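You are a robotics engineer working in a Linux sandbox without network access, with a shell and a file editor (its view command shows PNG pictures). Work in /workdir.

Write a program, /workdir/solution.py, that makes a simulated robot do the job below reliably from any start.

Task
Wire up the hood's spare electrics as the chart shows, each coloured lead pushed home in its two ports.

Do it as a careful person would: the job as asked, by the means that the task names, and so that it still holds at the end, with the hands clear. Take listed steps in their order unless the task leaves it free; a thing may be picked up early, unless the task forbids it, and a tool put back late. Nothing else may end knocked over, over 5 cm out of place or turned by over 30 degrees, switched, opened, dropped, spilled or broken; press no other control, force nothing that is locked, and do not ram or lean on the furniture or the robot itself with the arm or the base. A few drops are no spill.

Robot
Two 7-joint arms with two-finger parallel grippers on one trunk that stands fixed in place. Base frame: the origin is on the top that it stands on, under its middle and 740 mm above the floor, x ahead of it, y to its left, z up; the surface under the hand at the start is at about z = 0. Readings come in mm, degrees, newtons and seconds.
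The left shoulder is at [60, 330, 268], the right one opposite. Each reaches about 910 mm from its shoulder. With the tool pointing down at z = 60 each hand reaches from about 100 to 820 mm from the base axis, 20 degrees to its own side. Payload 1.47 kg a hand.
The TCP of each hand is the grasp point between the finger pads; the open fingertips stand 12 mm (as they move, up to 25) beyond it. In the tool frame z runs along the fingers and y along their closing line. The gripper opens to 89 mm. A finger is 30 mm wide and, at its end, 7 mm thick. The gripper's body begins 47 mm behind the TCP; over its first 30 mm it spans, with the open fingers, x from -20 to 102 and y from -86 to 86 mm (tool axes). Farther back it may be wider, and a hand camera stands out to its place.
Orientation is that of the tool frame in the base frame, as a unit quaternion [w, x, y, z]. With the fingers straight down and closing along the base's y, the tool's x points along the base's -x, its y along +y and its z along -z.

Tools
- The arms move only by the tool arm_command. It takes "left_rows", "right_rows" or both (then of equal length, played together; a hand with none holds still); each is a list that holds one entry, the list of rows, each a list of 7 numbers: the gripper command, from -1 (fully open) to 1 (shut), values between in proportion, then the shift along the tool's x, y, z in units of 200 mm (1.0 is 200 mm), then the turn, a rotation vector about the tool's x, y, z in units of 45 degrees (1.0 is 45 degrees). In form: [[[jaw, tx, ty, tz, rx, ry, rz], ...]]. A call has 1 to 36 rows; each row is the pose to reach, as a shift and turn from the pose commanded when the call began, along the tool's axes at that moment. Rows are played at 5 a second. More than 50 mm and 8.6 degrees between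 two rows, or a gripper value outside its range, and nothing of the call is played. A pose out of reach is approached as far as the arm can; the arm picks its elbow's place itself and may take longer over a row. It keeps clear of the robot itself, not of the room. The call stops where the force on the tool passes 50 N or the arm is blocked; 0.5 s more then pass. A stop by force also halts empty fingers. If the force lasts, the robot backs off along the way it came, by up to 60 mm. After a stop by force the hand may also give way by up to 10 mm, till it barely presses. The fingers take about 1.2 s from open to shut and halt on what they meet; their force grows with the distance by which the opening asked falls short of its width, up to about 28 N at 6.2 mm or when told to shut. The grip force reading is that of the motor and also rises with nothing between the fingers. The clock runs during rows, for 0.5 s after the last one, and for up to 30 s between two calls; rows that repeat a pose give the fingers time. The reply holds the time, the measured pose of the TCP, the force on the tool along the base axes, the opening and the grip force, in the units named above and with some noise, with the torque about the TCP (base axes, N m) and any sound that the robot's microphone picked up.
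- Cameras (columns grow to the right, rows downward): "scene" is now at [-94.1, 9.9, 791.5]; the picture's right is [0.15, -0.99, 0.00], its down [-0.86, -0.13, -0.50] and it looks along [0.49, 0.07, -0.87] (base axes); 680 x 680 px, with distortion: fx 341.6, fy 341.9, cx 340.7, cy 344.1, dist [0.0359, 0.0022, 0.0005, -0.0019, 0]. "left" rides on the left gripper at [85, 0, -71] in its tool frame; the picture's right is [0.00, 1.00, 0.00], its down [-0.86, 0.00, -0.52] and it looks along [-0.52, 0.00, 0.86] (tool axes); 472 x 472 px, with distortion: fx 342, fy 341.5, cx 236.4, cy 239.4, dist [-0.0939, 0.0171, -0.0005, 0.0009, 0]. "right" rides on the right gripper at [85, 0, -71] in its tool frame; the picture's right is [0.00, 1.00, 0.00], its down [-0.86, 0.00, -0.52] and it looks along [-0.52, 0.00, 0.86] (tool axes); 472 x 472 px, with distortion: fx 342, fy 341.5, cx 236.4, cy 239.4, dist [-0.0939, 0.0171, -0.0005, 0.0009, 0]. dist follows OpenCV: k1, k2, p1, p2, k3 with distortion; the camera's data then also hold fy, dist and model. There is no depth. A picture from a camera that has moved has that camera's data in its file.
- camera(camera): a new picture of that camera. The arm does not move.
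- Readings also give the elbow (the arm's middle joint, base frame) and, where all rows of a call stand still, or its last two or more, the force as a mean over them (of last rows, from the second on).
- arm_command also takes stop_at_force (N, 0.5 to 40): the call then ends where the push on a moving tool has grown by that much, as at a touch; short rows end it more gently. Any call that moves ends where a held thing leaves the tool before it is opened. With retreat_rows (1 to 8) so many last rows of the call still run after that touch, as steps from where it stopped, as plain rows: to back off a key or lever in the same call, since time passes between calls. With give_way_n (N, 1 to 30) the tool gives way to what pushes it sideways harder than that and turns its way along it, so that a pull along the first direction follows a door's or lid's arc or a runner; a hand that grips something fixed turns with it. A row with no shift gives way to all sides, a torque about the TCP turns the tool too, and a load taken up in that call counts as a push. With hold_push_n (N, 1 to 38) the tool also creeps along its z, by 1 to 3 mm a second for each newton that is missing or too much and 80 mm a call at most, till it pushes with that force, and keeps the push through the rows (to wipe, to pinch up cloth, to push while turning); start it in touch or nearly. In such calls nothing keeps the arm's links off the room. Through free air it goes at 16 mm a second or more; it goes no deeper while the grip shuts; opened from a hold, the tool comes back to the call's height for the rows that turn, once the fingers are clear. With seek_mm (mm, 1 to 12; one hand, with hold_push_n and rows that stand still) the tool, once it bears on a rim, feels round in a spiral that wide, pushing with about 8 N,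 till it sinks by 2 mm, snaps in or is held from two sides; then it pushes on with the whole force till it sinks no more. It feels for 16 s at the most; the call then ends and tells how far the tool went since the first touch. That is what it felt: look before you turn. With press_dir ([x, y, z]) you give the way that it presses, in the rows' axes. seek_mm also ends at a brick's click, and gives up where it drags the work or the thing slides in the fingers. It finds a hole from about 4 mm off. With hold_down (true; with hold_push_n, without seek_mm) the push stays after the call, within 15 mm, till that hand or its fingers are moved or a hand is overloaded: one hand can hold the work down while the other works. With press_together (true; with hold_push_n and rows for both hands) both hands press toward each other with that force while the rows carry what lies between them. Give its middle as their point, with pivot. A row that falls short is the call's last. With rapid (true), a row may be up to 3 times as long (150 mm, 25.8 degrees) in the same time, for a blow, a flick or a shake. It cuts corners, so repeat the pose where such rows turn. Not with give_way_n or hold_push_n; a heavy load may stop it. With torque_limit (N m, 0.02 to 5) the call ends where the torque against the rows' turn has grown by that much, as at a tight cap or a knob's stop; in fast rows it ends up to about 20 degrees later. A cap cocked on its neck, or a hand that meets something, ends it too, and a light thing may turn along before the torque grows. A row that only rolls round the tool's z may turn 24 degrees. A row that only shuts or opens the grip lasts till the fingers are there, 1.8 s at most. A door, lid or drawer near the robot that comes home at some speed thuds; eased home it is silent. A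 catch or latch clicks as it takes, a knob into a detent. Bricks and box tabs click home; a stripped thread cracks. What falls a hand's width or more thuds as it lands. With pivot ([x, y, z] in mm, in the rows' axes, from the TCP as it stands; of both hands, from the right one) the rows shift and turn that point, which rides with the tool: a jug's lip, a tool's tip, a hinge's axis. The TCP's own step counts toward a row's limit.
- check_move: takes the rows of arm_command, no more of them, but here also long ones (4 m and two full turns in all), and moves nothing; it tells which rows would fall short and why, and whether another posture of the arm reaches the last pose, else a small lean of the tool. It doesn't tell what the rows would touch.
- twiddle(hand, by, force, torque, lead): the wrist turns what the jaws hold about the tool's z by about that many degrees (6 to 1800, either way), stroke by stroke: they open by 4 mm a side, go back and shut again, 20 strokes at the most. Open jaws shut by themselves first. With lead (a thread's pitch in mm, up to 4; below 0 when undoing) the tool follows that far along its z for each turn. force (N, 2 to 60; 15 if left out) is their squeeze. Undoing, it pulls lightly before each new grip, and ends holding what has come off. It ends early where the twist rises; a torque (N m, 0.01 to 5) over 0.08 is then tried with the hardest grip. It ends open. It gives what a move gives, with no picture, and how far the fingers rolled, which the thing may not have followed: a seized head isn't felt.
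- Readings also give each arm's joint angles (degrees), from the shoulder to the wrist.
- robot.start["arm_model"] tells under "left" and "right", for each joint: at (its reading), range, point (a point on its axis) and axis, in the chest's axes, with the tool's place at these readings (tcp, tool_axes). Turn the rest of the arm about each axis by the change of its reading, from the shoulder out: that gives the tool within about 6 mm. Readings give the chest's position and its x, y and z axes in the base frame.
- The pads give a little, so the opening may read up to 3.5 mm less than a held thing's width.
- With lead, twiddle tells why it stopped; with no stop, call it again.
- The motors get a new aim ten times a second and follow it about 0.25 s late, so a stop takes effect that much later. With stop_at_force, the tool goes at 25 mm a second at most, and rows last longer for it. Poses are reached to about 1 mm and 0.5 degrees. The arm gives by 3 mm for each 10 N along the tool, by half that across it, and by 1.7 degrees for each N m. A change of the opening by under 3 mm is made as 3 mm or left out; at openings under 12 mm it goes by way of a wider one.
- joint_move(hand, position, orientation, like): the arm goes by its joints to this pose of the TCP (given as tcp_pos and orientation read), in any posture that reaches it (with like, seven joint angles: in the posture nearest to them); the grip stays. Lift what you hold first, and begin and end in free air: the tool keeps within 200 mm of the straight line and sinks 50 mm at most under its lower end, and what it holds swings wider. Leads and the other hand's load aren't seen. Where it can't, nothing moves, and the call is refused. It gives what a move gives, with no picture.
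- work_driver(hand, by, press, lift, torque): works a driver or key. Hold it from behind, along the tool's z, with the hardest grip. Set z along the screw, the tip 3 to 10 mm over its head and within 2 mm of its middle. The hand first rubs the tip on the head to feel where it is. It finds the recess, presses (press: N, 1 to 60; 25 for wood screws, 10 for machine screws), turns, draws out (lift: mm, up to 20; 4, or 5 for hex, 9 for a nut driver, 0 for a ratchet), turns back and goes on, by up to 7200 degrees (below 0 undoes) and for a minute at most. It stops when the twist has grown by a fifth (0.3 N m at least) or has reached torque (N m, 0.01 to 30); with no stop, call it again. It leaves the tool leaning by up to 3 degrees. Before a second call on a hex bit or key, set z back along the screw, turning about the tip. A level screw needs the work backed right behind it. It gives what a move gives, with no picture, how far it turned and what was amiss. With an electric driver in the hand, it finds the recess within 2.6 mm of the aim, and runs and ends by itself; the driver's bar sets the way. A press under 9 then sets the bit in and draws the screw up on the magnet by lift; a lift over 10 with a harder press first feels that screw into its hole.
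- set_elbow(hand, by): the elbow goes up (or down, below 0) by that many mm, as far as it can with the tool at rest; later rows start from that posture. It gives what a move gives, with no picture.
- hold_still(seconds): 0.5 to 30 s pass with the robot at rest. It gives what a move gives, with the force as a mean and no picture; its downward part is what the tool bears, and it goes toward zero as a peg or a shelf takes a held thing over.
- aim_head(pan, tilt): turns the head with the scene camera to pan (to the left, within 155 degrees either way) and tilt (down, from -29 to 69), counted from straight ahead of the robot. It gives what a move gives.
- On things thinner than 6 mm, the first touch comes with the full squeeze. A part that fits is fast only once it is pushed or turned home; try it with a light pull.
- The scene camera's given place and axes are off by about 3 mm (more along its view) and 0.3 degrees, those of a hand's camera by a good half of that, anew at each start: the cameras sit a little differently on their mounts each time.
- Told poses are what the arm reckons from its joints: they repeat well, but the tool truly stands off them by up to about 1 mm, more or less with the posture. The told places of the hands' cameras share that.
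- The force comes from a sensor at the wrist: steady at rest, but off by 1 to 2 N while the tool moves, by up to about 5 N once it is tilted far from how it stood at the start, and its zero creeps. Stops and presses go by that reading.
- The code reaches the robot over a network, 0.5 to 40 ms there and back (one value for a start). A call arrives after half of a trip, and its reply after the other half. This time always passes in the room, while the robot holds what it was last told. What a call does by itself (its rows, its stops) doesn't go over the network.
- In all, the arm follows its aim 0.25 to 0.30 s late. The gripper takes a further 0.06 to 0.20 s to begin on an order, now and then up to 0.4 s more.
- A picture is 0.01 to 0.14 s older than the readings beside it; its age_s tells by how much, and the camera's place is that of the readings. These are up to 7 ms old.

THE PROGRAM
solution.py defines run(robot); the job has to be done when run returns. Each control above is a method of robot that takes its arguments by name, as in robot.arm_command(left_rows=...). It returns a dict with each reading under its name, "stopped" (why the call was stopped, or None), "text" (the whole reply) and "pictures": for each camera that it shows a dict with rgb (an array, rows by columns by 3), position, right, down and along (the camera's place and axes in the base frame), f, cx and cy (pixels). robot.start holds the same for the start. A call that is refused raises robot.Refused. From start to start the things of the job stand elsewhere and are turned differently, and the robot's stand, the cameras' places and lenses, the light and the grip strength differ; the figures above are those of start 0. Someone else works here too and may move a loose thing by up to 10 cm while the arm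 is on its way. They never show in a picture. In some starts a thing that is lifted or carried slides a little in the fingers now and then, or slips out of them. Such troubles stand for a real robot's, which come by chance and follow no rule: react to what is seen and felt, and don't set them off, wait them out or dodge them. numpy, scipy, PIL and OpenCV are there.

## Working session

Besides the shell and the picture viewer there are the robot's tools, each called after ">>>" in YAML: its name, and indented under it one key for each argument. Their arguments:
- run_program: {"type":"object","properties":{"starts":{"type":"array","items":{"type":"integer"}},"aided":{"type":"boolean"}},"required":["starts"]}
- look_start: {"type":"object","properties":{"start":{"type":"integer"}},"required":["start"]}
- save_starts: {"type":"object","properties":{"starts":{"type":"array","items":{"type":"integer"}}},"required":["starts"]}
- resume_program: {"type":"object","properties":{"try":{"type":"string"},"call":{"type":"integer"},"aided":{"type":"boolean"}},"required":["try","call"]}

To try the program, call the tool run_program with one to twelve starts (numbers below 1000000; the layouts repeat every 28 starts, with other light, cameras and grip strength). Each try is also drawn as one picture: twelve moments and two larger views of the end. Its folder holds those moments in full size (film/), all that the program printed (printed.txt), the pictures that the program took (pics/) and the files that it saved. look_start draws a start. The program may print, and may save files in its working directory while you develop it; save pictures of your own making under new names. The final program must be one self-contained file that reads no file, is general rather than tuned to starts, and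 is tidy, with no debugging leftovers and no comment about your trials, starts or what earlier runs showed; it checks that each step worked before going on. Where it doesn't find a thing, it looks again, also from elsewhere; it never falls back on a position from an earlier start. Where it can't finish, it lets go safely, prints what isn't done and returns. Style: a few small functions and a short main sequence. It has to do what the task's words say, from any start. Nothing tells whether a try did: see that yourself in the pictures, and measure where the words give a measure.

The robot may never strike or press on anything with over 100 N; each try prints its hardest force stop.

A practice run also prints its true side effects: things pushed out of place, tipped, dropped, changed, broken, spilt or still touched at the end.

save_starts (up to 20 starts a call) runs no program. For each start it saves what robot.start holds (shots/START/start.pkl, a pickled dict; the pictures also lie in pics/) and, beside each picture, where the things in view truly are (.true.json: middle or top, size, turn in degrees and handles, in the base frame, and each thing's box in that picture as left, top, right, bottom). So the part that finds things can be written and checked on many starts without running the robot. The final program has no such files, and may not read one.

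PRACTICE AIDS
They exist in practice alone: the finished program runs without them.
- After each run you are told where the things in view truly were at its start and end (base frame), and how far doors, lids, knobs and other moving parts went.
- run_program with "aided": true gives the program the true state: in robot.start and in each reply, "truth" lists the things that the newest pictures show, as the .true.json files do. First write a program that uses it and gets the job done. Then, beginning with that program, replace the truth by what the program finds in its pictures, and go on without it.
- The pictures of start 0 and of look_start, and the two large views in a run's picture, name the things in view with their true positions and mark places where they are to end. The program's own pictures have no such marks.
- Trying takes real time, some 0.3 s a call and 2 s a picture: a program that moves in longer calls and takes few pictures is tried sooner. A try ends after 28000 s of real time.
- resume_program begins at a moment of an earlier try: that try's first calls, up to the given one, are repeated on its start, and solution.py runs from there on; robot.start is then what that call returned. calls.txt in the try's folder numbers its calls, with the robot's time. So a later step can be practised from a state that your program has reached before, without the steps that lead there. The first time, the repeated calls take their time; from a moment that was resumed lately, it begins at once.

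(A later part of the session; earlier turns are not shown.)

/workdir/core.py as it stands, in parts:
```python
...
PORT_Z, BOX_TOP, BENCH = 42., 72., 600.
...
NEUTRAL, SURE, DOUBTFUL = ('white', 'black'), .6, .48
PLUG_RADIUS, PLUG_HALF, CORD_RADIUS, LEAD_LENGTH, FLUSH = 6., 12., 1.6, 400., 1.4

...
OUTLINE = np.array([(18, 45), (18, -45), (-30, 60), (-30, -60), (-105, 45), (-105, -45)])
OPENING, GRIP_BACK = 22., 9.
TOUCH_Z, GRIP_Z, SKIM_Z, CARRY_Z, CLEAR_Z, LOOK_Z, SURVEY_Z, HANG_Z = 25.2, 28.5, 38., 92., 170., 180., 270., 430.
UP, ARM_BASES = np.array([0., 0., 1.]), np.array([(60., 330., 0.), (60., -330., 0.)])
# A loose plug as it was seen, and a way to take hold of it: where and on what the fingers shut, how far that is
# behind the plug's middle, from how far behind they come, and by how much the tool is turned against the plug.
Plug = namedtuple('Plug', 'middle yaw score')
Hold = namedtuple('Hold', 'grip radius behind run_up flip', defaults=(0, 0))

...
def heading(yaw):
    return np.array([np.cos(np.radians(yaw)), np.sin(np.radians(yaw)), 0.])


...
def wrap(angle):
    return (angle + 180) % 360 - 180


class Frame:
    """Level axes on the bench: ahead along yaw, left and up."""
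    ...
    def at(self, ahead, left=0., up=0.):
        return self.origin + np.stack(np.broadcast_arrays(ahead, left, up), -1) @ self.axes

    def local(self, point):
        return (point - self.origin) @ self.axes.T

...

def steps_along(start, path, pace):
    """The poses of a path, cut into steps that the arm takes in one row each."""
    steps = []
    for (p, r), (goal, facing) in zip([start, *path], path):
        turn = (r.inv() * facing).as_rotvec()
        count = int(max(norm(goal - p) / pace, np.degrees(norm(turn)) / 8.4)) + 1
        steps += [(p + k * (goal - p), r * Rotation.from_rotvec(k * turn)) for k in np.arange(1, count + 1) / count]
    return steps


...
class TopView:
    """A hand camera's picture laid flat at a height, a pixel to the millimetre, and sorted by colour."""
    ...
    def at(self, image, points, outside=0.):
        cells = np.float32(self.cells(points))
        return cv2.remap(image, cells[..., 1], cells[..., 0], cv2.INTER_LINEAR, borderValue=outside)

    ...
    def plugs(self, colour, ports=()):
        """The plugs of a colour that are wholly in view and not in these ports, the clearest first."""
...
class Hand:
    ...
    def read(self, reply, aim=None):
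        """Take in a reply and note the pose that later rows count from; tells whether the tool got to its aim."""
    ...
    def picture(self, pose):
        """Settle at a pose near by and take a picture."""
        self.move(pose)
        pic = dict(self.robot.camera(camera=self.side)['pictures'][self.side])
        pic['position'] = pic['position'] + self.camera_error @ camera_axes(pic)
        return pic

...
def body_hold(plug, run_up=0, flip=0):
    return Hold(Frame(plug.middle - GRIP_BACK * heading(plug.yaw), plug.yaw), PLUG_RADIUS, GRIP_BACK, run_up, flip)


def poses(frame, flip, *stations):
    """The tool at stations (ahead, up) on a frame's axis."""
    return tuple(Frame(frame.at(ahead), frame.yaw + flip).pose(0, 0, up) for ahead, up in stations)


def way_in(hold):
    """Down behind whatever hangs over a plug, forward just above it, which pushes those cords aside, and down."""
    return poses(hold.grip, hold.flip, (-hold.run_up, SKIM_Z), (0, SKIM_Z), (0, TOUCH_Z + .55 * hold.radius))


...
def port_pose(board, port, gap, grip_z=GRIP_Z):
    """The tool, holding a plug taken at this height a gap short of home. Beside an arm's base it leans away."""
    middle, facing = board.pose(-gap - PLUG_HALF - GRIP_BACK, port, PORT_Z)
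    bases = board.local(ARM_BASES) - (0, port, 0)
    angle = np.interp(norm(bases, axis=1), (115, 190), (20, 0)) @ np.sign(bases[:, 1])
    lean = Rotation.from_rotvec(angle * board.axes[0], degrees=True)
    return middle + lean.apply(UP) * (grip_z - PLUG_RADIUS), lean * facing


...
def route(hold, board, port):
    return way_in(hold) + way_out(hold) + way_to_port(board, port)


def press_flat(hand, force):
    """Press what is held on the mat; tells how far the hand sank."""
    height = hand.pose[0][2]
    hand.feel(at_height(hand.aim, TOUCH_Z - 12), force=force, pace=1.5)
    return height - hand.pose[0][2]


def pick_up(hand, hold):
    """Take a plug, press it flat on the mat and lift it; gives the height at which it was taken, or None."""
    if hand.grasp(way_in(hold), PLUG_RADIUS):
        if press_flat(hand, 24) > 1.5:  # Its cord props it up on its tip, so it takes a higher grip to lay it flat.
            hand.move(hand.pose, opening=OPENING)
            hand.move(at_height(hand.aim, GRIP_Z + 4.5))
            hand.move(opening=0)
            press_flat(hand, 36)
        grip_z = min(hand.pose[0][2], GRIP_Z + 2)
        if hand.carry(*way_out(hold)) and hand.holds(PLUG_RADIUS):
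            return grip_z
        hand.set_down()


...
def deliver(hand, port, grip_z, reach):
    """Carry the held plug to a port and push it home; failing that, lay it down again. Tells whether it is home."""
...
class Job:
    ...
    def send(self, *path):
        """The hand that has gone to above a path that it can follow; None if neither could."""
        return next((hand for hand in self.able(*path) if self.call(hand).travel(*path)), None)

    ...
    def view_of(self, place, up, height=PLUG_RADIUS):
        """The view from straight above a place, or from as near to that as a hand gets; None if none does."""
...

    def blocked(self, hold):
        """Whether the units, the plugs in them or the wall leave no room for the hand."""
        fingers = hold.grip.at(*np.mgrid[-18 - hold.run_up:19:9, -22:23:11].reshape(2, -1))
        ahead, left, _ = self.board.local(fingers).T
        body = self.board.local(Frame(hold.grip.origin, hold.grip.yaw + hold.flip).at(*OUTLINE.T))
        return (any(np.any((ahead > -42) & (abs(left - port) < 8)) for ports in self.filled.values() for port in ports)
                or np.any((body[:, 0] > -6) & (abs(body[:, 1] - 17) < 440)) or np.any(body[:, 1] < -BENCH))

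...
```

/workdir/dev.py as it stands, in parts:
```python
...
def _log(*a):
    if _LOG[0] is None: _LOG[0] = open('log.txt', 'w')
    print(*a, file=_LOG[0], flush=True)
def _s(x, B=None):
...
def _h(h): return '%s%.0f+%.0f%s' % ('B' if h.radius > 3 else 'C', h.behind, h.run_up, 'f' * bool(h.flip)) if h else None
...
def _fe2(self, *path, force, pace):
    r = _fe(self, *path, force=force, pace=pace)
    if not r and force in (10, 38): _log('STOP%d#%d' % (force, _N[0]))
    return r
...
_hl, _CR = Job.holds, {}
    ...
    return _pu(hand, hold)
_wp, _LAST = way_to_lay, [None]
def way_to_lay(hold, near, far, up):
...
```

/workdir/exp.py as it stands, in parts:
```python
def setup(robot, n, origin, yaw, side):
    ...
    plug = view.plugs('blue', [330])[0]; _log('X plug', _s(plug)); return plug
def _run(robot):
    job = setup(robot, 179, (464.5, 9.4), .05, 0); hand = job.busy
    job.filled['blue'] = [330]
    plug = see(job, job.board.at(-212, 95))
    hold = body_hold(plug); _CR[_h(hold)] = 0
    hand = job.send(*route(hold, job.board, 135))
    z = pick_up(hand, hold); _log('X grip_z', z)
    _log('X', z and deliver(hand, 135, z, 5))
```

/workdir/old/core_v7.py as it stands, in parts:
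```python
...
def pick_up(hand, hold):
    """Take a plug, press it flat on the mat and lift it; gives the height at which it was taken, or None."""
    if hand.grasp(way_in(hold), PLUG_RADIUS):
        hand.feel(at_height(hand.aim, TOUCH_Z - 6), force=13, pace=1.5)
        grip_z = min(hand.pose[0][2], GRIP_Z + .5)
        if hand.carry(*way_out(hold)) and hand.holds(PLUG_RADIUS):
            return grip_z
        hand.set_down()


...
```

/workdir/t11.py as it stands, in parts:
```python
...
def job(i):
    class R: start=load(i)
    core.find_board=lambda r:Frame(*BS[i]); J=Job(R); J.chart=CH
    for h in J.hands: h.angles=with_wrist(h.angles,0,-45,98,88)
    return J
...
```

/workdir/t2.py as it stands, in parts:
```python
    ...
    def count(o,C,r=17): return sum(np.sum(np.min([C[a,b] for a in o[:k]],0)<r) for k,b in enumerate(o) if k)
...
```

>>> resume_program:
  try: "020_start179"
  call: 86

```text
start 179: the program ran to its end; ended at 254 s after 26 calls; force stops 0; side effects: none; picture: runs/023_start179/film.png
truly, at the start (base frame, mm): green lead middle [263.0, 349.0, 2.0]; green plug middle [360.0, 407.0, 6.0], turned 112.0 degrees; green plug middle [374.0, 374.0, 6.0], turned 112.0 degrees; purple lead middle [209.0, 212.0, 4.0]; purple plug middle [284.0, 299.0, 6.0], turned 134.0 degrees; purple plug middle [304.0, 271.0, 6.0], turned 127.0 degrees; brown lead middle [265.0, 228.0, 3.0]; brown plug middle [379.0, 245.0, 6.0], turned 88.0 degrees; brown plug middle [374.0, 207.0, 6.0], turned 94.0 degrees; pink lead middle [212.0, 107.0, 2.0]; pink plug middle [319.0, 143.0, 6.0], turned 99.0 degrees; pink plug middle [325.0, 107.0, 6.0], turned 99.0 degrees; blue lead middle [346.0, 94.0, 9.0]; blue plug middle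 [419.0, 155.0, 6.0], turned 77.0 degrees; blue plug middle [411.0, 120.0, 6.0], turned 77.0 degrees; red lead middle [293.0, 62.0, 2.0]
truly, at the end (base frame, mm): green lead middle [263.0, 349.0, 2.0]; green plug middle [360.0, 407.0, 6.0], turned 112.0 degrees; green plug middle [374.0, 374.0, 6.0], turned 112.0 degrees; purple lead middle [209.0, 212.0, 4.0]; purple plug middle [284.0, 300.0, 6.0], turned 134.0 degrees; purple plug middle [304.0, 271.0, 6.0], turned 127.0 degrees; brown lead middle [265.0, 227.0, 3.0]; brown plug middle [379.0, 244.0, 6.0], turned 88.0 degrees; brown plug middle [374.0, 206.0, 6.0], turned 95.0 degrees; pink lead middle [210.0, 111.0, 2.0]; pink plug middle [313.0, 167.0, 6.0], turned 114.0 degrees; pink plug middle [312.0, 141.0, 6.0], turned 120.0 degrees; blue lead middle [304.0, 241.0, 25.0]; blue plug middle [454.0, 340.0, 42.0], turned 90.0 degrees; blue plug middle [243.0, 115.0, 9.0], turned -144.0 degrees; red lead middle [293.0, 63.0, 2.0]
```

```bash
cd /workdir && cut -c1-190 runs/023_start179/log.txt
```

```text
   #2 t176 L joint [-149.5, 94.5, 180.4] y-0 w21.6 F[0, 0, 0] j[28, 57, 106, 168, -69, 52] el301 
   #4 t177 L arm_c1 [-149.8, 94.5, 180.4] y-0 w21.6 F[0, 0, 0] j[28, 57, 107, 168, -69, 52] el301 
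X plug Plug(-213,95 y-60 s0.89)
   #6 t179 L joint [-217.0, 102.6, 169.8] y-59 w21.6 F[0, 0, 0] j[12, 102, 129, 165, -54, 8] el320 
   #8 t180 L arm_c3 [-217.1, 102.5, 80.0] y-59 w21.6 F[0, 0, 0] j[20, 74, 136, 150, -42, 24] el298 
   #9 t184 L arm_c15 [-216.6, 102.2, 28.5] y-59 w21.6 F[0, 0, 1] j[26, 61, 139, 139, -35, 35] el274 
   #10 t185 L arm_c1 [-216.6, 102.2, 28.5] y-59 w11.5 F[0, 0, 0] j[26, 61, 139, 139, -35, 34] el274 
lgrasp+
   #11 t187 L arm_c11 [-216.5, 102.1, 28.2] y-60 w11.5 F[0, 0, 2] j[25, 61, 139, 139, -35, 35] el274 stopped in row 7 (left hand): the force on the tool changed by as much as was asked; the 
   #12 t191 L arm_c8 [-224.7, 115.4, 91.4] y-60 w11.5 F[0, 0, 0] j[18, 81, 138, 155, -42, 18] el310 
X grip_z 28.2
   #13 t201 L arm_c25 [-40.6, 135.2, 62.4] y-0 w11.5 F[0, 0, 0] j[37, 46, 108, 146, -50, 57] el304 
   #14 t203 L arm_c8 [-31.3, 135.1, 62.1] y-0 w11.5 F[-2, 0, 0] j[39, 45, 105, 146, -52, 56] el303 stopped in row 8 (left hand): the force on the tool changed by as much as was asked; the co
   #15 t204 L arm_c1 [-32.0, 135.0, 62.7] y-0 w11.5 F[-1, 0, 0] j[38, 46, 106, 146, -51, 56] el303 
   #16 t216 L arm_c1 [-24.5, 134.6, 73.6] y0 w11.5 F[-3, 1, -1] j[48, 46, 92, 149, -66, 51] el300 the left tool went since the first touch: [6.7, -0.1, 10.6] | stopped in row 1 (left hand): 
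   #17 t218 L arm_c9 [-26.7, 135.3, 71.6] y-0 w11.5 F[-4, 2, 2] j[44, 46, 97, 148, -60, 53] el302 stopped in row 7 (left hand): the force on the tool changed by as much as was asked; the com
   #18 t218 L arm_c1 [-26.8, 135.3, 71.6] y-0 w11.5 F[-4, 1, 3] j[44, 46, 97, 148, -60, 53] el303 
   #19 t235 L arm_c1 [-21.0, 136.7, 75.6] y-2 w11.5 F[-2, 1, -1] j[54, 48, 85, 150, -72, 45] el305 the left tool went since the first touch: [5.8, 1.5, 4.1] | stopped in row 1 (left hand): i
   # pushed grip_z 28.2 dz 13.2 calls 6 end [-21.0, 136.7, 75.6]
push135-(seek#19)
   #20 t236 L arm_c4 [-46.4, 135.9, 64.3] y0 w11.5 F[0, 0, 0] j[35, 46, 110, 147, -49, 58] el305 
   #21 t246 L arm_c25 [-224.9, 116.5, 91.7] y-60 w11.5 F[0, 0, 0] j[16, 82, 139, 156, -42, 17] el308 
   #22 t250 L arm_c16 [-225.0, 115.6, 29.6] y-60 w11.5 F[0, 0, 0] j[23, 63, 142, 142, -33, 32] el280 
   #23 t250 L arm_c1 [-224.9, 115.6, 29.8] y-60 w11.5 F[0, 0, 0] j[23, 63, 142, 142, -33, 32] el280 
   #24 t252 L arm_c1 [-224.9, 115.5, 29.8] y-60 w21.6 F[0, 0, 0] j[23, 63, 142, 142, -33, 32] el280 
   #25 t253 L arm_c4 [-225.2, 115.5, 106.6] y-60 w21.6 F[0, 0, 0] j[15, 88, 138, 158, -44, 15] el314 
   #26 t254 L arm_c2 [-225.1, 115.7, 170.2] y-60 w21.6 F[0, 0, 0] j[20, 110, 134, 157, -56, 18] el351 
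X False
real 127 s
```

```bash
cd /workdir && ls runs | tail -5; cut -c1-170 runs/022_start179/log.txt | tail -32; ls runs/022_start179
```

```text
020_start191
020_start193
020_start195
022_start179
023_start179
   #34 t224 L joint [-177.3, 144.3, 282.1] y-37 w22.1 F[0, 0, 0] j[-7, 3, 117, -167, -72, -15] el312 
   #35 t227 L joint [-215.1, 99.0, 170.7] y-50 w22.1 F[0, 0, 0] j[12, -99, 128, -165, -55, -18] el245 
   #37 t228 L arm_c3 [-215.8, 99.6, 79.7] y-50 w22.1 F[0, 0, 0] j[22, -74, 136, -148, -43, -35] el189 
   #38 t231 L arm_c13 [-216.0, 99.3, 32.8] y-50 w22.1 F[0, 0, 0] j[26, -62, 138, -140, -36, -44] el165 
   #39 t232 L arm_c1 [-215.9, 99.5, 32.9] y-50 w12.0 F[0, 0, 0] j[26, -62, 138, -140, -36, -44] el166 
lgrasp+
   #40 t233 L arm_c1 [-215.9, 99.5, 32.9] y-50 w12.0 F[0, 0, 0] j[26, -62, 138, -140, -36, -44] el166 
   #42 t235 L arm_c14 [-215.8, 99.7, 32.3] y-50 w12.0 F[0, 0, 1] j[26, -62, 138, -140, -36, -44] el166 stopped in row 4 (left hand): the force on the tool changed by as m
X force 13 32.3
   #43 t235 L arm_c1 [-215.8, 99.7, 32.3] y-50 w12.0 F[0, 0, 1] j[26, -62, 138, -140, -36, -44] el166 
   #44 t236 L arm_c1 [-215.8, 99.7, 32.3] y-50 w12.0 F[0, 0, 1] j[26, -62, 138, -140, -36, -44] el166 
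   #46 t238 L arm_c14 [-215.8, 99.3, 30.0] y-50 w12.0 F[0, 0, 1] j[25, -61, 139, -139, -35, -45] el167 stopped in row 8 (left hand): the force on the tool changed by as m
X force 25 30.0
   #47 t239 L arm_c1 [-216.1, 99.2, 30.2] y-50 w12.0 F[0, 0, 1] j[26, -61, 138, -139, -36, -44] el165 
   #48 t240 L arm_c1 [-215.9, 99.2, 30.2] y-50 w12.0 F[0, 0, 1] j[26, -61, 138, -139, -36, -44] el165 
   #50 t243 L arm_c13 [-215.0, 98.6, 28.2] y-50 w11.5 F[0, 0, 5] j[26, -60, 138, -139, -35, -45] el165 stopped in row 12 (left hand): the force on the tool changed by as 
X force 36 28.2
   #51 t243 L arm_c1 [-215.0, 98.6, 28.2] y-50 w11.5 F[0, 0, 5] j[26, -60, 138, -139, -35, -45] el165 
   #52 t244 L arm_c1 [-215.0, 98.6, 28.2] y-50 w11.5 F[0, 0, 5] j[26, -60, 138, -139, -35, -45] el165 
   #54 t245 L arm_c1 [-215.0, 98.6, 28.2] y-50 w11.5 F[0, 0, 5] j[26, -60, 138, -139, -35, -45] el165 
   #55 t247 L arm_c1 [-215.0, 98.6, 28.7] y-50 w21.6 F[0, 0, 0] j[26, -60, 138, -139, -36, -45] el165 
   #56 t248 L arm_c4 [-215.8, 99.0, 106.0] y-50 w21.6 F[0, 0, 0] j[18, -79, 134, -155, -45, -28] el209 
   #57 t249 L arm_c2 [-216.1, 99.0, 168.6] y-50 w21.6 F[0, 0, 0] j[21, -101, 130, -155, -56, -29] el217 
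   #58 t252 L joint [-148.5, 92.3, 180.5] y0 w21.6 F[0, 0, 0] j[18, -3, 106, -170, -69, 29] el238 
   #60 t253 L arm_c1 [-148.6, 92.3, 180.4] y0 w21.6 F[0, 0, 0] j[18, -3, 106, -170, -69, 29] el238 
X plug Plug(-209,93 y-48 s0.88)
   #62 t255 L joint [-177.5, 144.0, 282.7] y5 w21.6 F[0, 0, 0] j[-7, -5, 117, -168, -72, 30] el316 
   #63 t260 L joint [-147.4, 188.4, 282.9] y105 w21.6 F[0, 0, 0] j[-38, 1, 141, 0, 77, -48] el381 
   #64 t261 L joint [-264.5, 43.1, 170.1] y42 w21.6 F[0, 0, 0] j[-17, -2, 145, -24, 68, -48] el358 
   #66 t263 L arm_c3 [-264.6, 43.0, 74.5] y42 w21.6 F[0, 0, 0] j[-4, -2, 151, -29, 50, -40] el292 
   #68 t264 L arm_c3 [-263.7, 42.5, 170.6] y42 w21.6 F[0, -1, 1] j[-18, 0, 145, -24, 67, -48] el358 
real 287 s
calls.txt
film
film.png
held_0.png
held_13.png
held_25.png
held_36.png
log.txt
pics
printed.txt
side_0.png
side_1.png
side_2.png
solution.py
view001.pkl
view002.pkl
view003.pkl
```

```bash
cd /workdir && python - <<'EOF'
import cv2,numpy as np
d='runs/022_start179/'
a=[cv2.imread(d+f'side_{k}.png') for k in range(3)]
h=[cv2.imread(d+f'held_{k}.png') for k in (0,13,25,36)]
h=[cv2.resize(x[180:380,160:310],None,fx=2,fy=2,interpolation=cv2.INTER_CUBIC) for x in h]
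top=np.hstack(a[::2]); bot=np.hstack(h)
cv2.imwrite('v/a.png',np.vstack([top,bot]))
EOF
grep -n "pushed grip_z" runs/020_start179/log.txt | head -30
```

```text
50:   # pushed grip_z 28.3 dz 0.1 calls 2 end [-19.2, 330.5, 64.5]
79:   # pushed grip_z 26.5 dz 0.4 calls 2 end [-18.9, 330.5, 62.4]
105:   # pushed grip_z 28.6 dz 11.6 calls 6 end [-22.0, 135.5, 75.9]
133:   # pushed grip_z 28.4 dz 13.3 calls 6 end [-20.5, 133.9, 75.8]
161:   # pushed grip_z 28.4 dz 9.2 calls 6 end [-26.7, 138.6, 72.8]
189:   # pushed grip_z 28.1 dz 12.1 calls 6 end [-21.7, 135.2, 75.0]
217:   # pushed grip_z 27.1 dz 10.5 calls 6 end [-26.5, 138.1, 73.3]
245:   # pushed grip_z 28.5 dz 9.8 calls 6 end [-25.4, 136.2, 73.6]
273:   # pushed grip_z 28.5 dz 12.1 calls 6 end [-21.6, 134.8, 76.1]
298:   # pushed grip_z 28.2 dz -0.4 calls 2 end [-19.4, 105.4, 64.1]
322:   # pushed grip_z 28.6 dz 1.3 calls 3 end [-15.7, 360.9, 65.0]
375:   # pushed grip_z 28.4 dz -0.1 calls 2 end [-19.2, 75.4, 64.7]
400:   # pushed grip_z 28.5 dz 2.6 calls 3 end [-15.5, 205.7, 65.9]
424:   # pushed grip_z 28.7 dz 0.1 calls 2 end [-19.6, 235.6, 64.7]
450:   # pushed grip_z 27.6 dz -1.8 calls 4 end [-17.8, 15.5, 61.3]
473:   # pushed grip_z 27.8 dz -0.2 calls 2 end [-19.7, 300.6, 63.7]
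497:   # pushed grip_z 28.1 dz 0.9 calls 2 end [-20.2, 45.5, 64.2]
531:   # pushed grip_z 28.5 dz -0.1 calls 2 end [-18.8, -44.2, 64.3]
554:   # pushed grip_z 28.3 dz 1.0 calls 2 end [-19.5, -204.5, 64.5]
578:   # pushed grip_z 28.4 dz 1.1 calls 3 end [-15.7, -234.6, 64.7]
602:   # pushed grip_z 28.3 dz -0.3 calls 2 end [-18.9, -14.2, 64.1]
626:   # pushed grip_z 28.2 dz -0.1 calls 2 end [-19.6, -324.7, 64.1]
655:   # pushed grip_z 26.5 dz 0.9 calls 2 end [-18.9, -324.3, 62.8]
678:   # pushed grip_z 28.1 dz 0.1 calls 2 end [-19.6, -134.0, 64.2]
702:   # pushed grip_z 28.6 dz 0.5 calls 2 end [-19.0, -294.4, 64.7]
729:   # pushed grip_z 26.5 dz 0.3 calls 2 end [-18.9, -294.4, 62.9]
752:   # pushed grip_z 28.7 dz 0.9 calls 2 end [-20.1, -74.5, 64.6]
803:   # pushed grip_z 28.1 dz 0.6 calls 3 end [-16.7, -104.5, 63.6]
829:   # pushed grip_z 28.2 dz -0.2 calls 2 end [-20.4, -264.5, 63.5]
902:   # pushed grip_z 26.5 dz -0.3 calls 2 end [-19.4, 330.6, 62.1]
```

View /workdir/v/a.png

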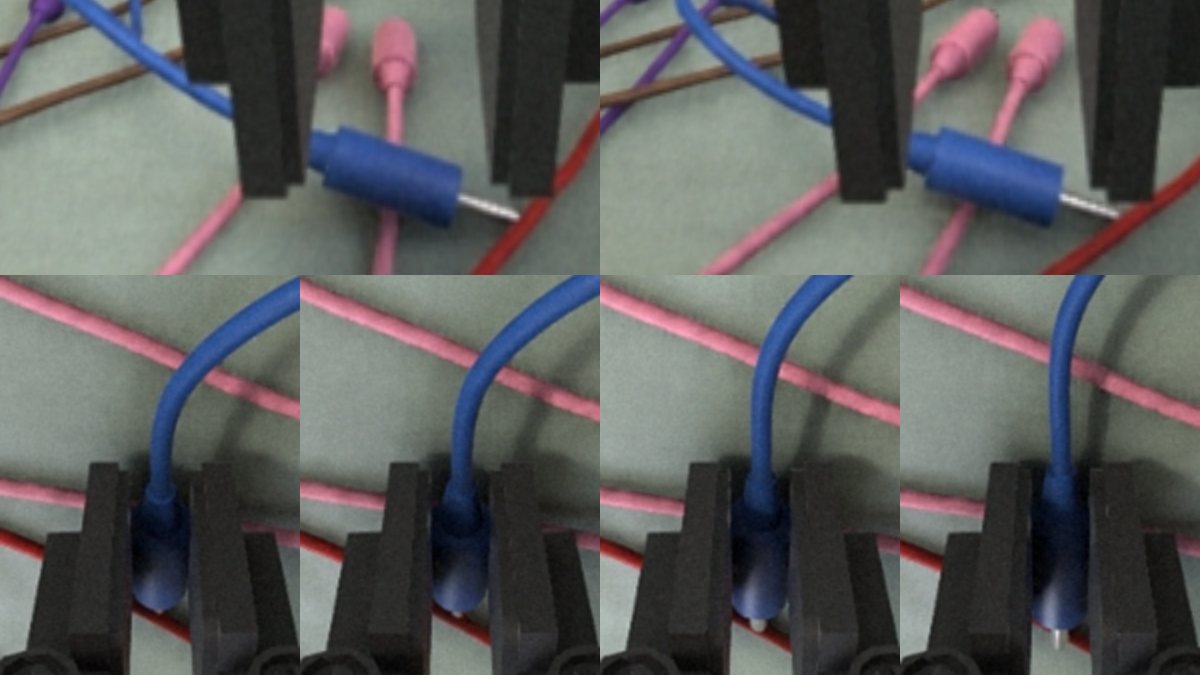

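```bash
cd /workdir && python - <<'EOF'
s=open('core.py').read()
s=s.replace('''def press_flat(hand, force):''','def press_flat(hand):').replace('TOUCH_Z - 12), force=force, pace=1.5)','TOUCH_Z - 16), force=38, pace=1.5)').replace('press_flat(hand, 24) > 1.5','press_flat(hand) > 1.5').replace('press_flat(hand, 36)','press_flat(hand)')
open('core.py','w').write(s)
d=open('dev.py').read()
d=d.replace("if not r and force in (10, 38):","if not r and (force, pace) in ((10, 10), (38, 2)):")
d=d.replace("_wp, _LAST =","""_pf = press_flat
def press_flat(hand):
    r = _pf(hand); _log(('SANK%.1f' if r > 1.5 else '   # sank %.1f') % r); return r
_wp, _LAST =""")
open('dev.py','w').write(d)
e=open('exp.py').read()
e+='''    for colour, at, port in (('pink', (-152, 130), 75),):
        view = job.view_of(job.board.at(*at), LOOK_Z); plug = min(view.plugs(colour), key=lambda p: p.middle[1]); hold = body_hold(plug)
        hand = job.send(*route(hold, job.board, port)); z = pick_up(hand, hold); _log('X', z, z and deliver(hand, port, z, 5))
'''
open('exp.py','w').write(e)
EOF
cat core.py dev.py exp.py > solution.py
```

```text
(no output)
```

>>> resume_program:
  try: "020_start179"
  call: 86

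```text
start 179: the program ran to its end; ended at 277 s after 45 calls; force stops 0; side effects: none; picture: runs/024_start179/film.png
truly, at the start (base frame, mm): green lead middle [263.0, 349.0, 2.0]; green plug middle [360.0, 407.0, 6.0], turned 112.0 degrees; green plug middle [374.0, 374.0, 6.0], turned 112.0 degrees; purple lead middle [209.0, 212.0, 4.0]; purple plug middle [284.0, 299.0, 6.0], turned 134.0 degrees; purple plug middle [304.0, 271.0, 6.0], turned 127.0 degrees; brown lead middle [265.0, 228.0, 3.0]; brown plug middle [379.0, 245.0, 6.0], turned 88.0 degrees; brown plug middle [374.0, 207.0, 6.0], turned 94.0 degrees; pink lead middle [212.0, 107.0, 2.0]; pink plug middle [319.0, 143.0, 6.0], turned 99.0 degrees; pink plug middle [325.0, 107.0, 6.0], turned 99.0 degrees; blue lead middle [346.0, 94.0, 9.0]; blue plug middle [419.0, 155.0, 6.0], turned 77.0 degrees; blue plug middle [411.0, 120.0, 6.0], turned 77.0 degrees; red lead middle [293.0, 62.0, 2.0]
truly, at the end (base frame, mm): green lead middle [263.0, 349.0, 2.0]; green plug middle [360.0, 407.0, 6.0], turned 112.0 degrees; green plug middle [374.0, 374.0, 6.0], turned 112.0 degrees; purple lead middle [209.0, 212.0, 4.0]; purple plug middle [284.0, 300.0, 6.0], turned 134.0 degrees; purple plug middle [304.0, 271.0, 6.0], turned 127.0 degrees; brown lead middle [265.0, 227.0, 3.0]; brown plug middle [379.0, 244.0, 6.0], turned 88.0 degrees; brown plug middle [374.0, 206.0, 6.0], turned 94.0 degrees; pink lead middle [209.0, 112.0, 2.0]; pink plug middle [312.0, 167.0, 6.0], turned 112.0 degrees; pink plug middle [311.0, 140.0, 6.0], turned 119.0 degrees; blue lead middle [304.0, 241.0, 25.0]; blue plug middle [454.0, 340.0, 42.0], turned 90.0 degrees; blue plug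 middle [242.0, 115.0, 10.0], turned -144.0 degrees; red lead middle [293.0, 63.0, 2.0]
```

```bash
cd /workdir && cut -c1-150 runs/024_start179/log.txt | sed -n 5,70p
```

```text
   #8 t180 L arm_c3 [-216.9, 102.2, 79.9] y-59 w21.6 F[0, 0, 0] j[20, 74, 136, 150, -42, 23] el298 
   #9 t184 L arm_c15 [-216.5, 102.0, 28.6] y-59 w21.6 F[0, 0, 0] j[25, 61, 139, 140, -35, 34] el275 
   #10 t185 L arm_c1 [-216.5, 102.0, 28.6] y-59 w11.5 F[0, 0, 0] j[25, 61, 139, 140, -35, 34] el275 
lgrasp+
   #11 t188 L arm_c13 [-216.3, 101.8, 28.1] y-59 w11.5 F[0, 0, 3] j[25, 61, 139, 139, -34, 35] el274 stopped in row 10 (left hand): the force on the t
   # sank 0.5
   #12 t191 L arm_c8 [-224.5, 115.9, 91.3] y-60 w11.5 F[0, 0, 0] j[17, 81, 138, 155, -42, 18] el310 
X grip_z 28.1
   #13 t201 L arm_c25 [-41.0, 135.0, 61.4] y0 w11.5 F[0, 0, 0] j[36, 46, 108, 146, -50, 58] el303 
   #14 t204 L arm_c9 [-31.8, 134.6, 62.8] y-0 w11.5 F[-1, 0, 0] j[38, 46, 106, 146, -51, 56] el303 stopped in row 9 (left hand): the force on the tool
   #15 t204 L arm_c1 [-31.7, 134.7, 64.1] y-0 w11.5 F[-1, 0, 1] j[38, 46, 106, 146, -51, 56] el303 
   #16 t211 L arm_c1 [-23.5, 135.1, 72.2] y-0 w11.5 F[-1, 1, 0] j[48, 46, 92, 149, -65, 50] el304 the left tool went since the first touch: [8.0, 0.4,
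   #17 t213 L arm_c8 [-26.6, 135.3, 70.7] y-0 w11.5 F[-3, 1, 2] j[43, 46, 98, 148, -59, 53] el303 stopped in row 7 (left hand): the force on the tool 
   #18 t214 L arm_c1 [-26.6, 135.3, 70.7] y-0 w11.5 F[-2, 1, 2] j[43, 46, 98, 148, -59, 53] el303 
   #19 t231 L arm_c1 [-22.1, 137.0, 74.8] y-2 w11.5 F[-7, -2, -4] j[52, 47, 87, 150, -70, 46] el307 the left tool went since the first touch: [4.5, 1.
   # pushed grip_z 28.1 dz 13.4 calls 6 end [-22.1, 137.0, 74.8]
push135-(seek#19)
   #20 t232 L arm_c4 [-43.6, 136.3, 66.1] y0 w11.5 F[0, 0, 0] j[34, 46, 110, 146, -48, 58] el303 
   #21 t242 L arm_c25 [-224.1, 115.9, 93.5] y-59 w11.5 F[0, 0, 0] j[16, 82, 138, 156, -42, 16] el309 
   #22 t246 L arm_c16 [-225.0, 114.6, 30.5] y-59 w11.5 F[0, 0, 0] j[23, 63, 142, 142, -33, 32] el281 
   #23 t246 L arm_c1 [-224.7, 115.0, 31.4] y-59 w11.5 F[0, 0, 0] j[22, 63, 142, 142, -34, 31] el281 
   #24 t248 L arm_c1 [-224.9, 114.6, 31.3] y-59 w21.6 F[0, 0, 0] j[23, 63, 141, 142, -34, 31] el282 
   #25 t249 L arm_c4 [-224.8, 114.3, 108.2] y-59 w21.6 F[0, 0, 0] j[16, 88, 137, 158, -44, 15] el316 
   #26 t250 L arm_c2 [-224.1, 114.6, 171.2] y-59 w21.6 F[0, 0, 0] j[21, 109, 133, 157, -56, 17] el351 
X False
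   #27 t252 L joint [-89.5, 129.4, 180.3] y-0 w21.6 F[0, 0, 0] j[30, 40, 97, 170, -73, 40] el296 
   #29 t253 L arm_c1 [-89.4, 129.6, 180.3] y-0 w21.6 F[0, 0, 0] j[30, 40, 97, 170, -73, 40] el296 
   #31 t255 L joint [-162.7, 125.5, 169.8] y29 w21.6 F[0, 0, 0] j[5, 62, 124, 175, -54, 74] el295 
   #33 t256 L arm_c2 [-162.9, 125.9, 79.7] y29 w21.6 F[0, 0, 0] j[18, 54, 130, 158, -41, 92] el294 
   #34 t259 L arm_c15 [-162.5, 125.9, 28.6] y29 w21.6 F[0, 0, 0] j[24, 46, 132, 149, -34, 101] el279 
   #35 t260 L arm_c1 [-162.5, 125.9, 28.5] y29 w12.0 F[0, 0, 0] j[24, 46, 132, 149, -34, 101] el279 
lgrasp+
   #36 t264 L arm_c13 [-161.8, 125.0, 25.3] y29 w11.5 F[0, -1, 2] j[24, 45, 132, 148, -34, 102] el275 stopped in row 13 (left hand): the force on the 
SANK3.2
   #37 t265 L arm_c1 [-162.8, 125.5, 25.1] y29 w21.6 F[0, 0, 0] j[24, 45, 133, 148, -34, 102] el275 
   #38 t265 L arm_c1 [-163.2, 125.9, 32.2] y29 w21.6 F[0, 0, 0] j[23, 47, 133, 149, -35, 101] el278 
   #39 t267 L arm_c1 [-161.5, 125.1, 35.6] y29 w0.0 F[-1, -1, 9] j[23, 47, 132, 150, -35, 100] el280 
   #40 t270 L arm_c16 [-159.7, 121.0, 35.9] y29 w0.0 F[0, -1, 4] j[23, 47, 132, 149, -35, 101] el277 stopped in row 11 (left hand): the force on the t
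   # sank -0.3
   #41 t273 L arm_c8 [-176.6, 120.1, 91.0] y29 w0.0 F[0, 0, 0] j[14, 56, 132, 162, -42, 91] el291 
   #42 t274 L arm_c1 [-176.3, 121.1, 89.8] y29 w0.0 F[0, 0, 0] j[14, 56, 132, 162, -41, 90] el291 
   #43 t275 L arm_c1 [-176.4, 121.1, 89.7] y29 w22.1 F[0, 0, 0] j[14, 56, 132, 162, -41, 90] el291 
   #44 t276 L arm_c1 [-177.1, 120.6, 106.0] y29 w22.1 F[0, 0, 0] j[12, 58, 131, 165, -43, 87] el293 
   #45 t277 L arm_c2 [-176.3, 120.7, 168.7] y29 w22.1 F[0, 0, 0] j[4, 75, 126, 176, -53, 75] el294 
X None None
real 180 s
```

```bash
cd /workdir && cp old/core_v7.py core.py && python - <<'EOF'
s=open('core.py').read()
def rep(a,b,n=1):
    global s
    assert s.count(a)==n,(a,s.count(a)); s=s.replace(a,b)
rep("""Plug = namedtuple('Plug', 'middle yaw score')
Hold = namedtuple('Hold', 'grip radius behind run_up flip', defaults=(0, 0))""",
"""Plug = namedtuple('Plug', 'middle yaw score tilt', defaults=(0,))
Hold = namedtuple('Hold', 'grip radius behind run_up flip tilt', defaults=(0, 0, 0))""")
rep("""# behind the plug's middle, from how far behind they come, and by how much the tool is turned against the plug.""",
"""# behind the plug's middle, from how far behind they come, and by how much the tool is turned and tilted.""")
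rep("PLUG_RADIUS, PLUG_HALF, CORD_RADIUS, LEAD_LENGTH, FLUSH = 6., 12., 1.6, 400., 1.4","PLUG_RADIUS, PLUG_HALF, CORD_RADIUS, LEAD_LENGTH, FLUSH, ON_TIP = 6., 12., 1.6, 400., 1.4, 18.")
rep('''def steps_along(''','''def swung(pose, pivot, turn):
    turn = Rotation.from_rotvec(turn, degrees=True)
    return pivot + turn.apply(pose[0] - pivot), turn * pose[1]


def steps_along(''')
rep('''    return Hold(Frame(plug.middle - GRIP_BACK * heading(plug.yaw), plug.yaw), PLUG_RADIUS, GRIP_BACK, run_up, flip)
''','''    grip = Frame(plug.middle - GRIP_BACK * heading(plug.yaw), plug.yaw)
    return Hold(grip, PLUG_RADIUS, GRIP_BACK, run_up, flip, plug.tilt)
''')
rep('''    return poses(hold.grip, hold.flip, (-hold.run_up, SKIM_Z), (0, SKIM_Z), (0, TOUCH_Z + .55 * hold.radius))
''','''    level = poses(hold.grip, hold.flip, (-hold.run_up, SKIM_Z), (0, SKIM_Z), (0, TOUCH_Z + .55 * hold.radius))
    front = hold.grip.at(hold.behind + PLUG_HALF, 0, PLUG_RADIUS)
    return tuple(swung(pose, front, hold.tilt * hold.grip.axes[1]) for pose in level)
''')
rep('''    middle, facing = board.pose(-gap - PLUG_HALF - GRIP_BACK, port, PORT_Z)
    bases = board.local(ARM_BASES) - (0, port, 0)
    angle = np.interp(norm(bases, axis=1), (115, 190), (20, 0)) @ np.sign(bases[:, 1])
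    lean = Rotation.from_rotvec(angle * board.axes[0], degrees=True)
    return middle + lean.apply(UP) * (grip_z - PLUG_RADIUS), lean * facing
''','''    upright = board.pose(-gap - PLUG_HALF - GRIP_BACK, port, PORT_Z + grip_z - PLUG_RADIUS)
    bases = board.local(ARM_BASES) - (0, port, 0)
    lean = np.interp(norm(bases, axis=1), (115, 190), (20, 0)) @ np.sign(bases[:, 1])
    return swung(upright, board.at(0, port, PORT_Z), lean * board.axes[0])
''')
rep('''    """Take a plug, press it flat on the mat and lift it; gives the height at which it was taken, or None."""''','''    """Take a plug, press it on the mat and lift it; gives the tool's height for it lying flat, or None."""''')
rep('''        grip_z = min(hand.pose[0][2], GRIP_Z + .5)
''','''        grip_z = GRIP_Z + min(hand.pose[0][2] - way_in(hold)[-1][0][2], .5)
''')
rep('''    def blocked(self, hold):''','''    def tilted(self, view, colour, plug):
        """A plug with how far its cord props it up on its tip, which makes it seem to turn as the camera goes by."""
        frame = Frame(*plug[:2])
        seen = [(*frame.local(view.board.at(*view.eye))[1:], 0)]
        for pose in (frame.pose(52, aside, LOOK_Z, -16) for aside in (90, -90)):
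            if self.send(pose):
                pic = self.busy.picture(pose)
                seen += [(*frame.local(pic['position'])[1:], wrap(same.yaw - plug.yaw))
                         for same in TopView(pic, self.busy.board).plugs(colour) if norm(same.middle - plug.middle) < 10]
        aside, height, turn = np.transpose(seen)
        slope = aside / height - np.mean(aside / height)
        tilt = slope @ turn / (slope @ slope + .01)
        _log('   # tilt', np.round(seen, 1).tolist(), round(tilt, 1))
        return plug._replace(tilt=ON_TIP * (tilt > ON_TIP / 2))

    def blocked(self, hold):''')
rep("Frame(hold.grip.origin, hold.grip.yaw + hold.flip).at(*OUTLINE.T)","Frame(hold.grip.at(1.6 * hold.tilt), hold.grip.yaw + hold.flip).at(*OUTLINE.T)")
open('core.py','w').write(s)
d=open('dev.py').read()
a=d.index('_pf = press_flat'); b=d.index('_wp, _LAST =')
d=d[:a]+d[b:]
open('dev.py','w').write(d)
e=open('exp.py').read()
e=e[:e.index('def _run(robot):')]+'''def _run(robot):
    job = setup(robot, 179, (464.5, 9.4), .05, 0); hand = job.busy
    job.filled['blue'] = [330]
    for colour, at in (('pink', (-152, 130)), ('brown', (-100, 215)), ('purple', (-180, 270))):
        view = job.view_of(job.board.at(*at), LOOK_Z)
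        for plug in view.plugs(colour): _log('X', colour, _s(plug), job.tilted(view, colour, plug).tilt)
    view = job.view_of(job.board.at(-222, 110), LOOK_Z)
    plug = job.tilted(view, 'blue', view.plugs('blue', [330])[0]); _log('X', _s(plug), plug.tilt)
    hold = body_hold(plug); _CR[_h(hold)] = 0
    hand = job.send(*route(hold, job.board, 135))
    z = pick_up(hand, hold); _log('X grip_z', z)
    _log('X', z and deliver(hand, 135, z, 5))
'''
open('exp.py','w').write(e)
EOF
cat core.py dev.py exp.py > solution.py
```

```text
(no output)
```

>>> resume_program:
  try: "020_start179"
  call: 86

```text
start 179: the program ran to its end; ended at 264 s after 88 calls; force stops 0; side effects: none; picture: runs/025_start179/film.png
truly, at the start (base frame, mm): green lead middle [263.0, 349.0, 2.0]; green plug middle [360.0, 407.0, 6.0], turned 112.0 degrees; green plug middle [374.0, 374.0, 6.0], turned 112.0 degrees; purple lead middle [209.0, 212.0, 4.0]; purple plug middle [284.0, 299.0, 6.0], turned 134.0 degrees; purple plug middle [304.0, 271.0, 6.0], turned 127.0 degrees; brown lead middle [265.0, 228.0, 3.0]; brown plug middle [379.0, 245.0, 6.0], turned 88.0 degrees; brown plug middle [374.0, 207.0, 6.0], turned 94.0 degrees; pink lead middle [212.0, 107.0, 2.0]; pink plug middle [319.0, 143.0, 6.0], turned 99.0 degrees; pink plug middle [325.0, 107.0, 6.0], turned 99.0 degrees; blue lead middle [346.0, 94.0, 9.0]; blue plug middle [419.0, 155.0, 6.0], turned 77.0 degrees; blue plug middle [411.0, 120.0, 6.0], turned 77.0 degrees; red lead middle [293.0, 62.0, 2.0]
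truly, at the end (base frame, mm): green lead middle [263.0, 349.0, 2.0]; green plug middle [360.0, 407.0, 6.0], turned 112.0 degrees; green plug middle [374.0, 374.0, 6.0], turned 112.0 degrees; purple lead middle [209.0, 212.0, 4.0]; purple plug middle [284.0, 300.0, 6.0], turned 134.0 degrees; purple plug middle [304.0, 271.0, 6.0], turned 127.0 degrees; brown lead middle [265.0, 227.0, 3.0]; brown plug middle [379.0, 244.0, 6.0], turned 88.0 degrees; brown plug middle [374.0, 206.0, 6.0], turned 94.0 degrees; pink lead middle [212.0, 112.0, 2.0]; pink plug middle [313.0, 167.0, 6.0], turned 114.0 degrees; pink plug middle [315.0, 144.0, 6.0], turned 121.0 degrees; blue lead middle [361.0, 235.0, 28.0]; blue plug middle [454.0, 340.0, 42.0], turned 90.0 degrees; blue plug middle [454.0, 145.0, 42.0], turned -90.0 degrees; red lead middle [293.0, 63.0, 2.0]
```

```bash
cd /workdir && grep -E "^X|tilt|REFUSED" runs/025_start179/log.txt | cut -c1-150; tail -22 runs/025_start179/log.txt | cut -c1-150
```

```text
   # tilt [[-25.0, 275.6, 0.0], [89.0, 275.5, -0.5], [-91.7, 275.5, -0.1]] -0.7
X pink Plug(-153,157 y24 s0.89) 0.0
   # tilt [[-2.9, 275.6, 0.0], [88.4, 275.4, -0.1], [-91.1, 275.2, -0.0]] -0.2
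X pink Plug(-151,134 y32 s0.89) 0.0
   # tilt [[-20.9, 275.6, 0.0], [89.1, 275.4, 1.1], [-90.6, 275.4, 0.3]] 1.4
X brown Plug(-86,234 y-3 s0.82) 0.0
   # tilt [[18.9, 275.6, 0.0], [88.7, 275.4, 1.0], [-90.5, 275.3, 0.5]] 0.6
X brown Plug(-92,196 y4 s0.80) 0.0
   # tilt [[-13.9, 274.9, 0.0], [89.7, 275.5, -0.7], [-90.6, 275.3, 0.1]] -1.2
X purple Plug(-181,289 y44 s0.89) 0.0
   # tilt [[19.3, 274.9, 0.0], [89.3, 275.3, -0.3], [-90.9, 275.4, 0.7]] -1.5
X purple Plug(-161,260 y37 s0.87) 0.0
   # tilt [[-2.8, 275.6, 0.0], [89.5, 275.7, 7.5], [-90.9, 275.3, -7.2]] 21.4
X Plug(-213,94 y-60 s0.88) 18.0
X grip_z 28.011871501485153
X True
   # tilt [[-2.8, 275.6, 0.0], [89.5, 275.7, 7.5], [-90.9, 275.3, -7.2]] 21.4
X Plug(-213,94 y-60 s0.88) 18.0
   #74 t234 L joint [-211.3, 93.3, 170.1] y-60 w21.6 F[0, 0, 0] j[17, 22, 113, 172, -70, 0] el233 
   #76 t235 L arm_c2 [-211.0, 92.9, 85.3] y-60 w21.6 F[1, 0, 0] j[26, 22, 116, 168, -58, 4] el207 
   #77 t238 L arm_c15 [-213.4, 95.3, 33.7] y-60 w21.6 F[0, 0, 0] j[32, 23, 118, 163, -52, 9] el192 
   #78 t240 L arm_c1 [-213.4, 95.3, 33.6] y-60 w12.0 F[0, 0, 0] j[32, 23, 118, 163, -52, 9] el192 
lgrasp+
   #79 t241 L arm_c10 [-213.4, 95.2, 33.4] y-60 w12.0 F[0, 0, 1] j[32, 23, 118, 163, -52, 9] el192 stopped in row 5 (left hand): the force on the tool
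   #80 t245 L arm_c10 [-224.5, 115.2, 91.7] y-60 w12.0 F[0, 0, 0] j[5, 30, 137, 176, -39, -6] el272 
X grip_z 28.011871501485153
   #81 t255 L arm_c25 [-41.3, 135.7, 64.5] y-0 w12.0 F[0, 0, 0] j[31, 29, 107, 160, -47, 46] el275 
   #82 t257 L arm_c8 [-27.9, 135.5, 65.2] y-0 w12.0 F[-7, 2, 5] j[34, 28, 104, 159, -48, 45] el275 
   #83 t259 L arm_c8 [-18.2, 135.4, 65.3] y-0 w12.0 F[-17, 3, 7] j[36, 28, 100, 159, -50, 44] el274 heard: snap
   # pushed grip_z 28.0 dz 0.8 calls 2 end [-18.2, 135.4, 65.3]
push135+
   #84 t260 L arm_c1 [-18.2, 135.4, 65.4] y-0 w12.0 F[-3, 0, 1] j[36, 28, 100, 159, -51, 44] el274 
   #85 t261 L arm_c1 [-17.8, 135.6, 65.4] y-0 w21.6 F[0, 0, 0] j[36, 28, 100, 159, -51, 44] el274 
   #86 t262 L arm_c2 [-29.6, 136.4, 65.5] y-0 w21.6 F[0, 0, 0] j[34, 29, 103, 159, -49, 44] el275 
   #87 t263 L arm_c3 [-30.2, 135.9, 107.6] y-0 w21.6 F[0, 0, 0] j[30, 31, 102, 162, -54, 43] el281 
   #88 t264 L arm_c2 [-30.1, 135.6, 171.2] y-0 w21.6 F[0, 0, 1] j[26, 33, 97, 164, -63, 40] el286 
X True
real 86 s
```

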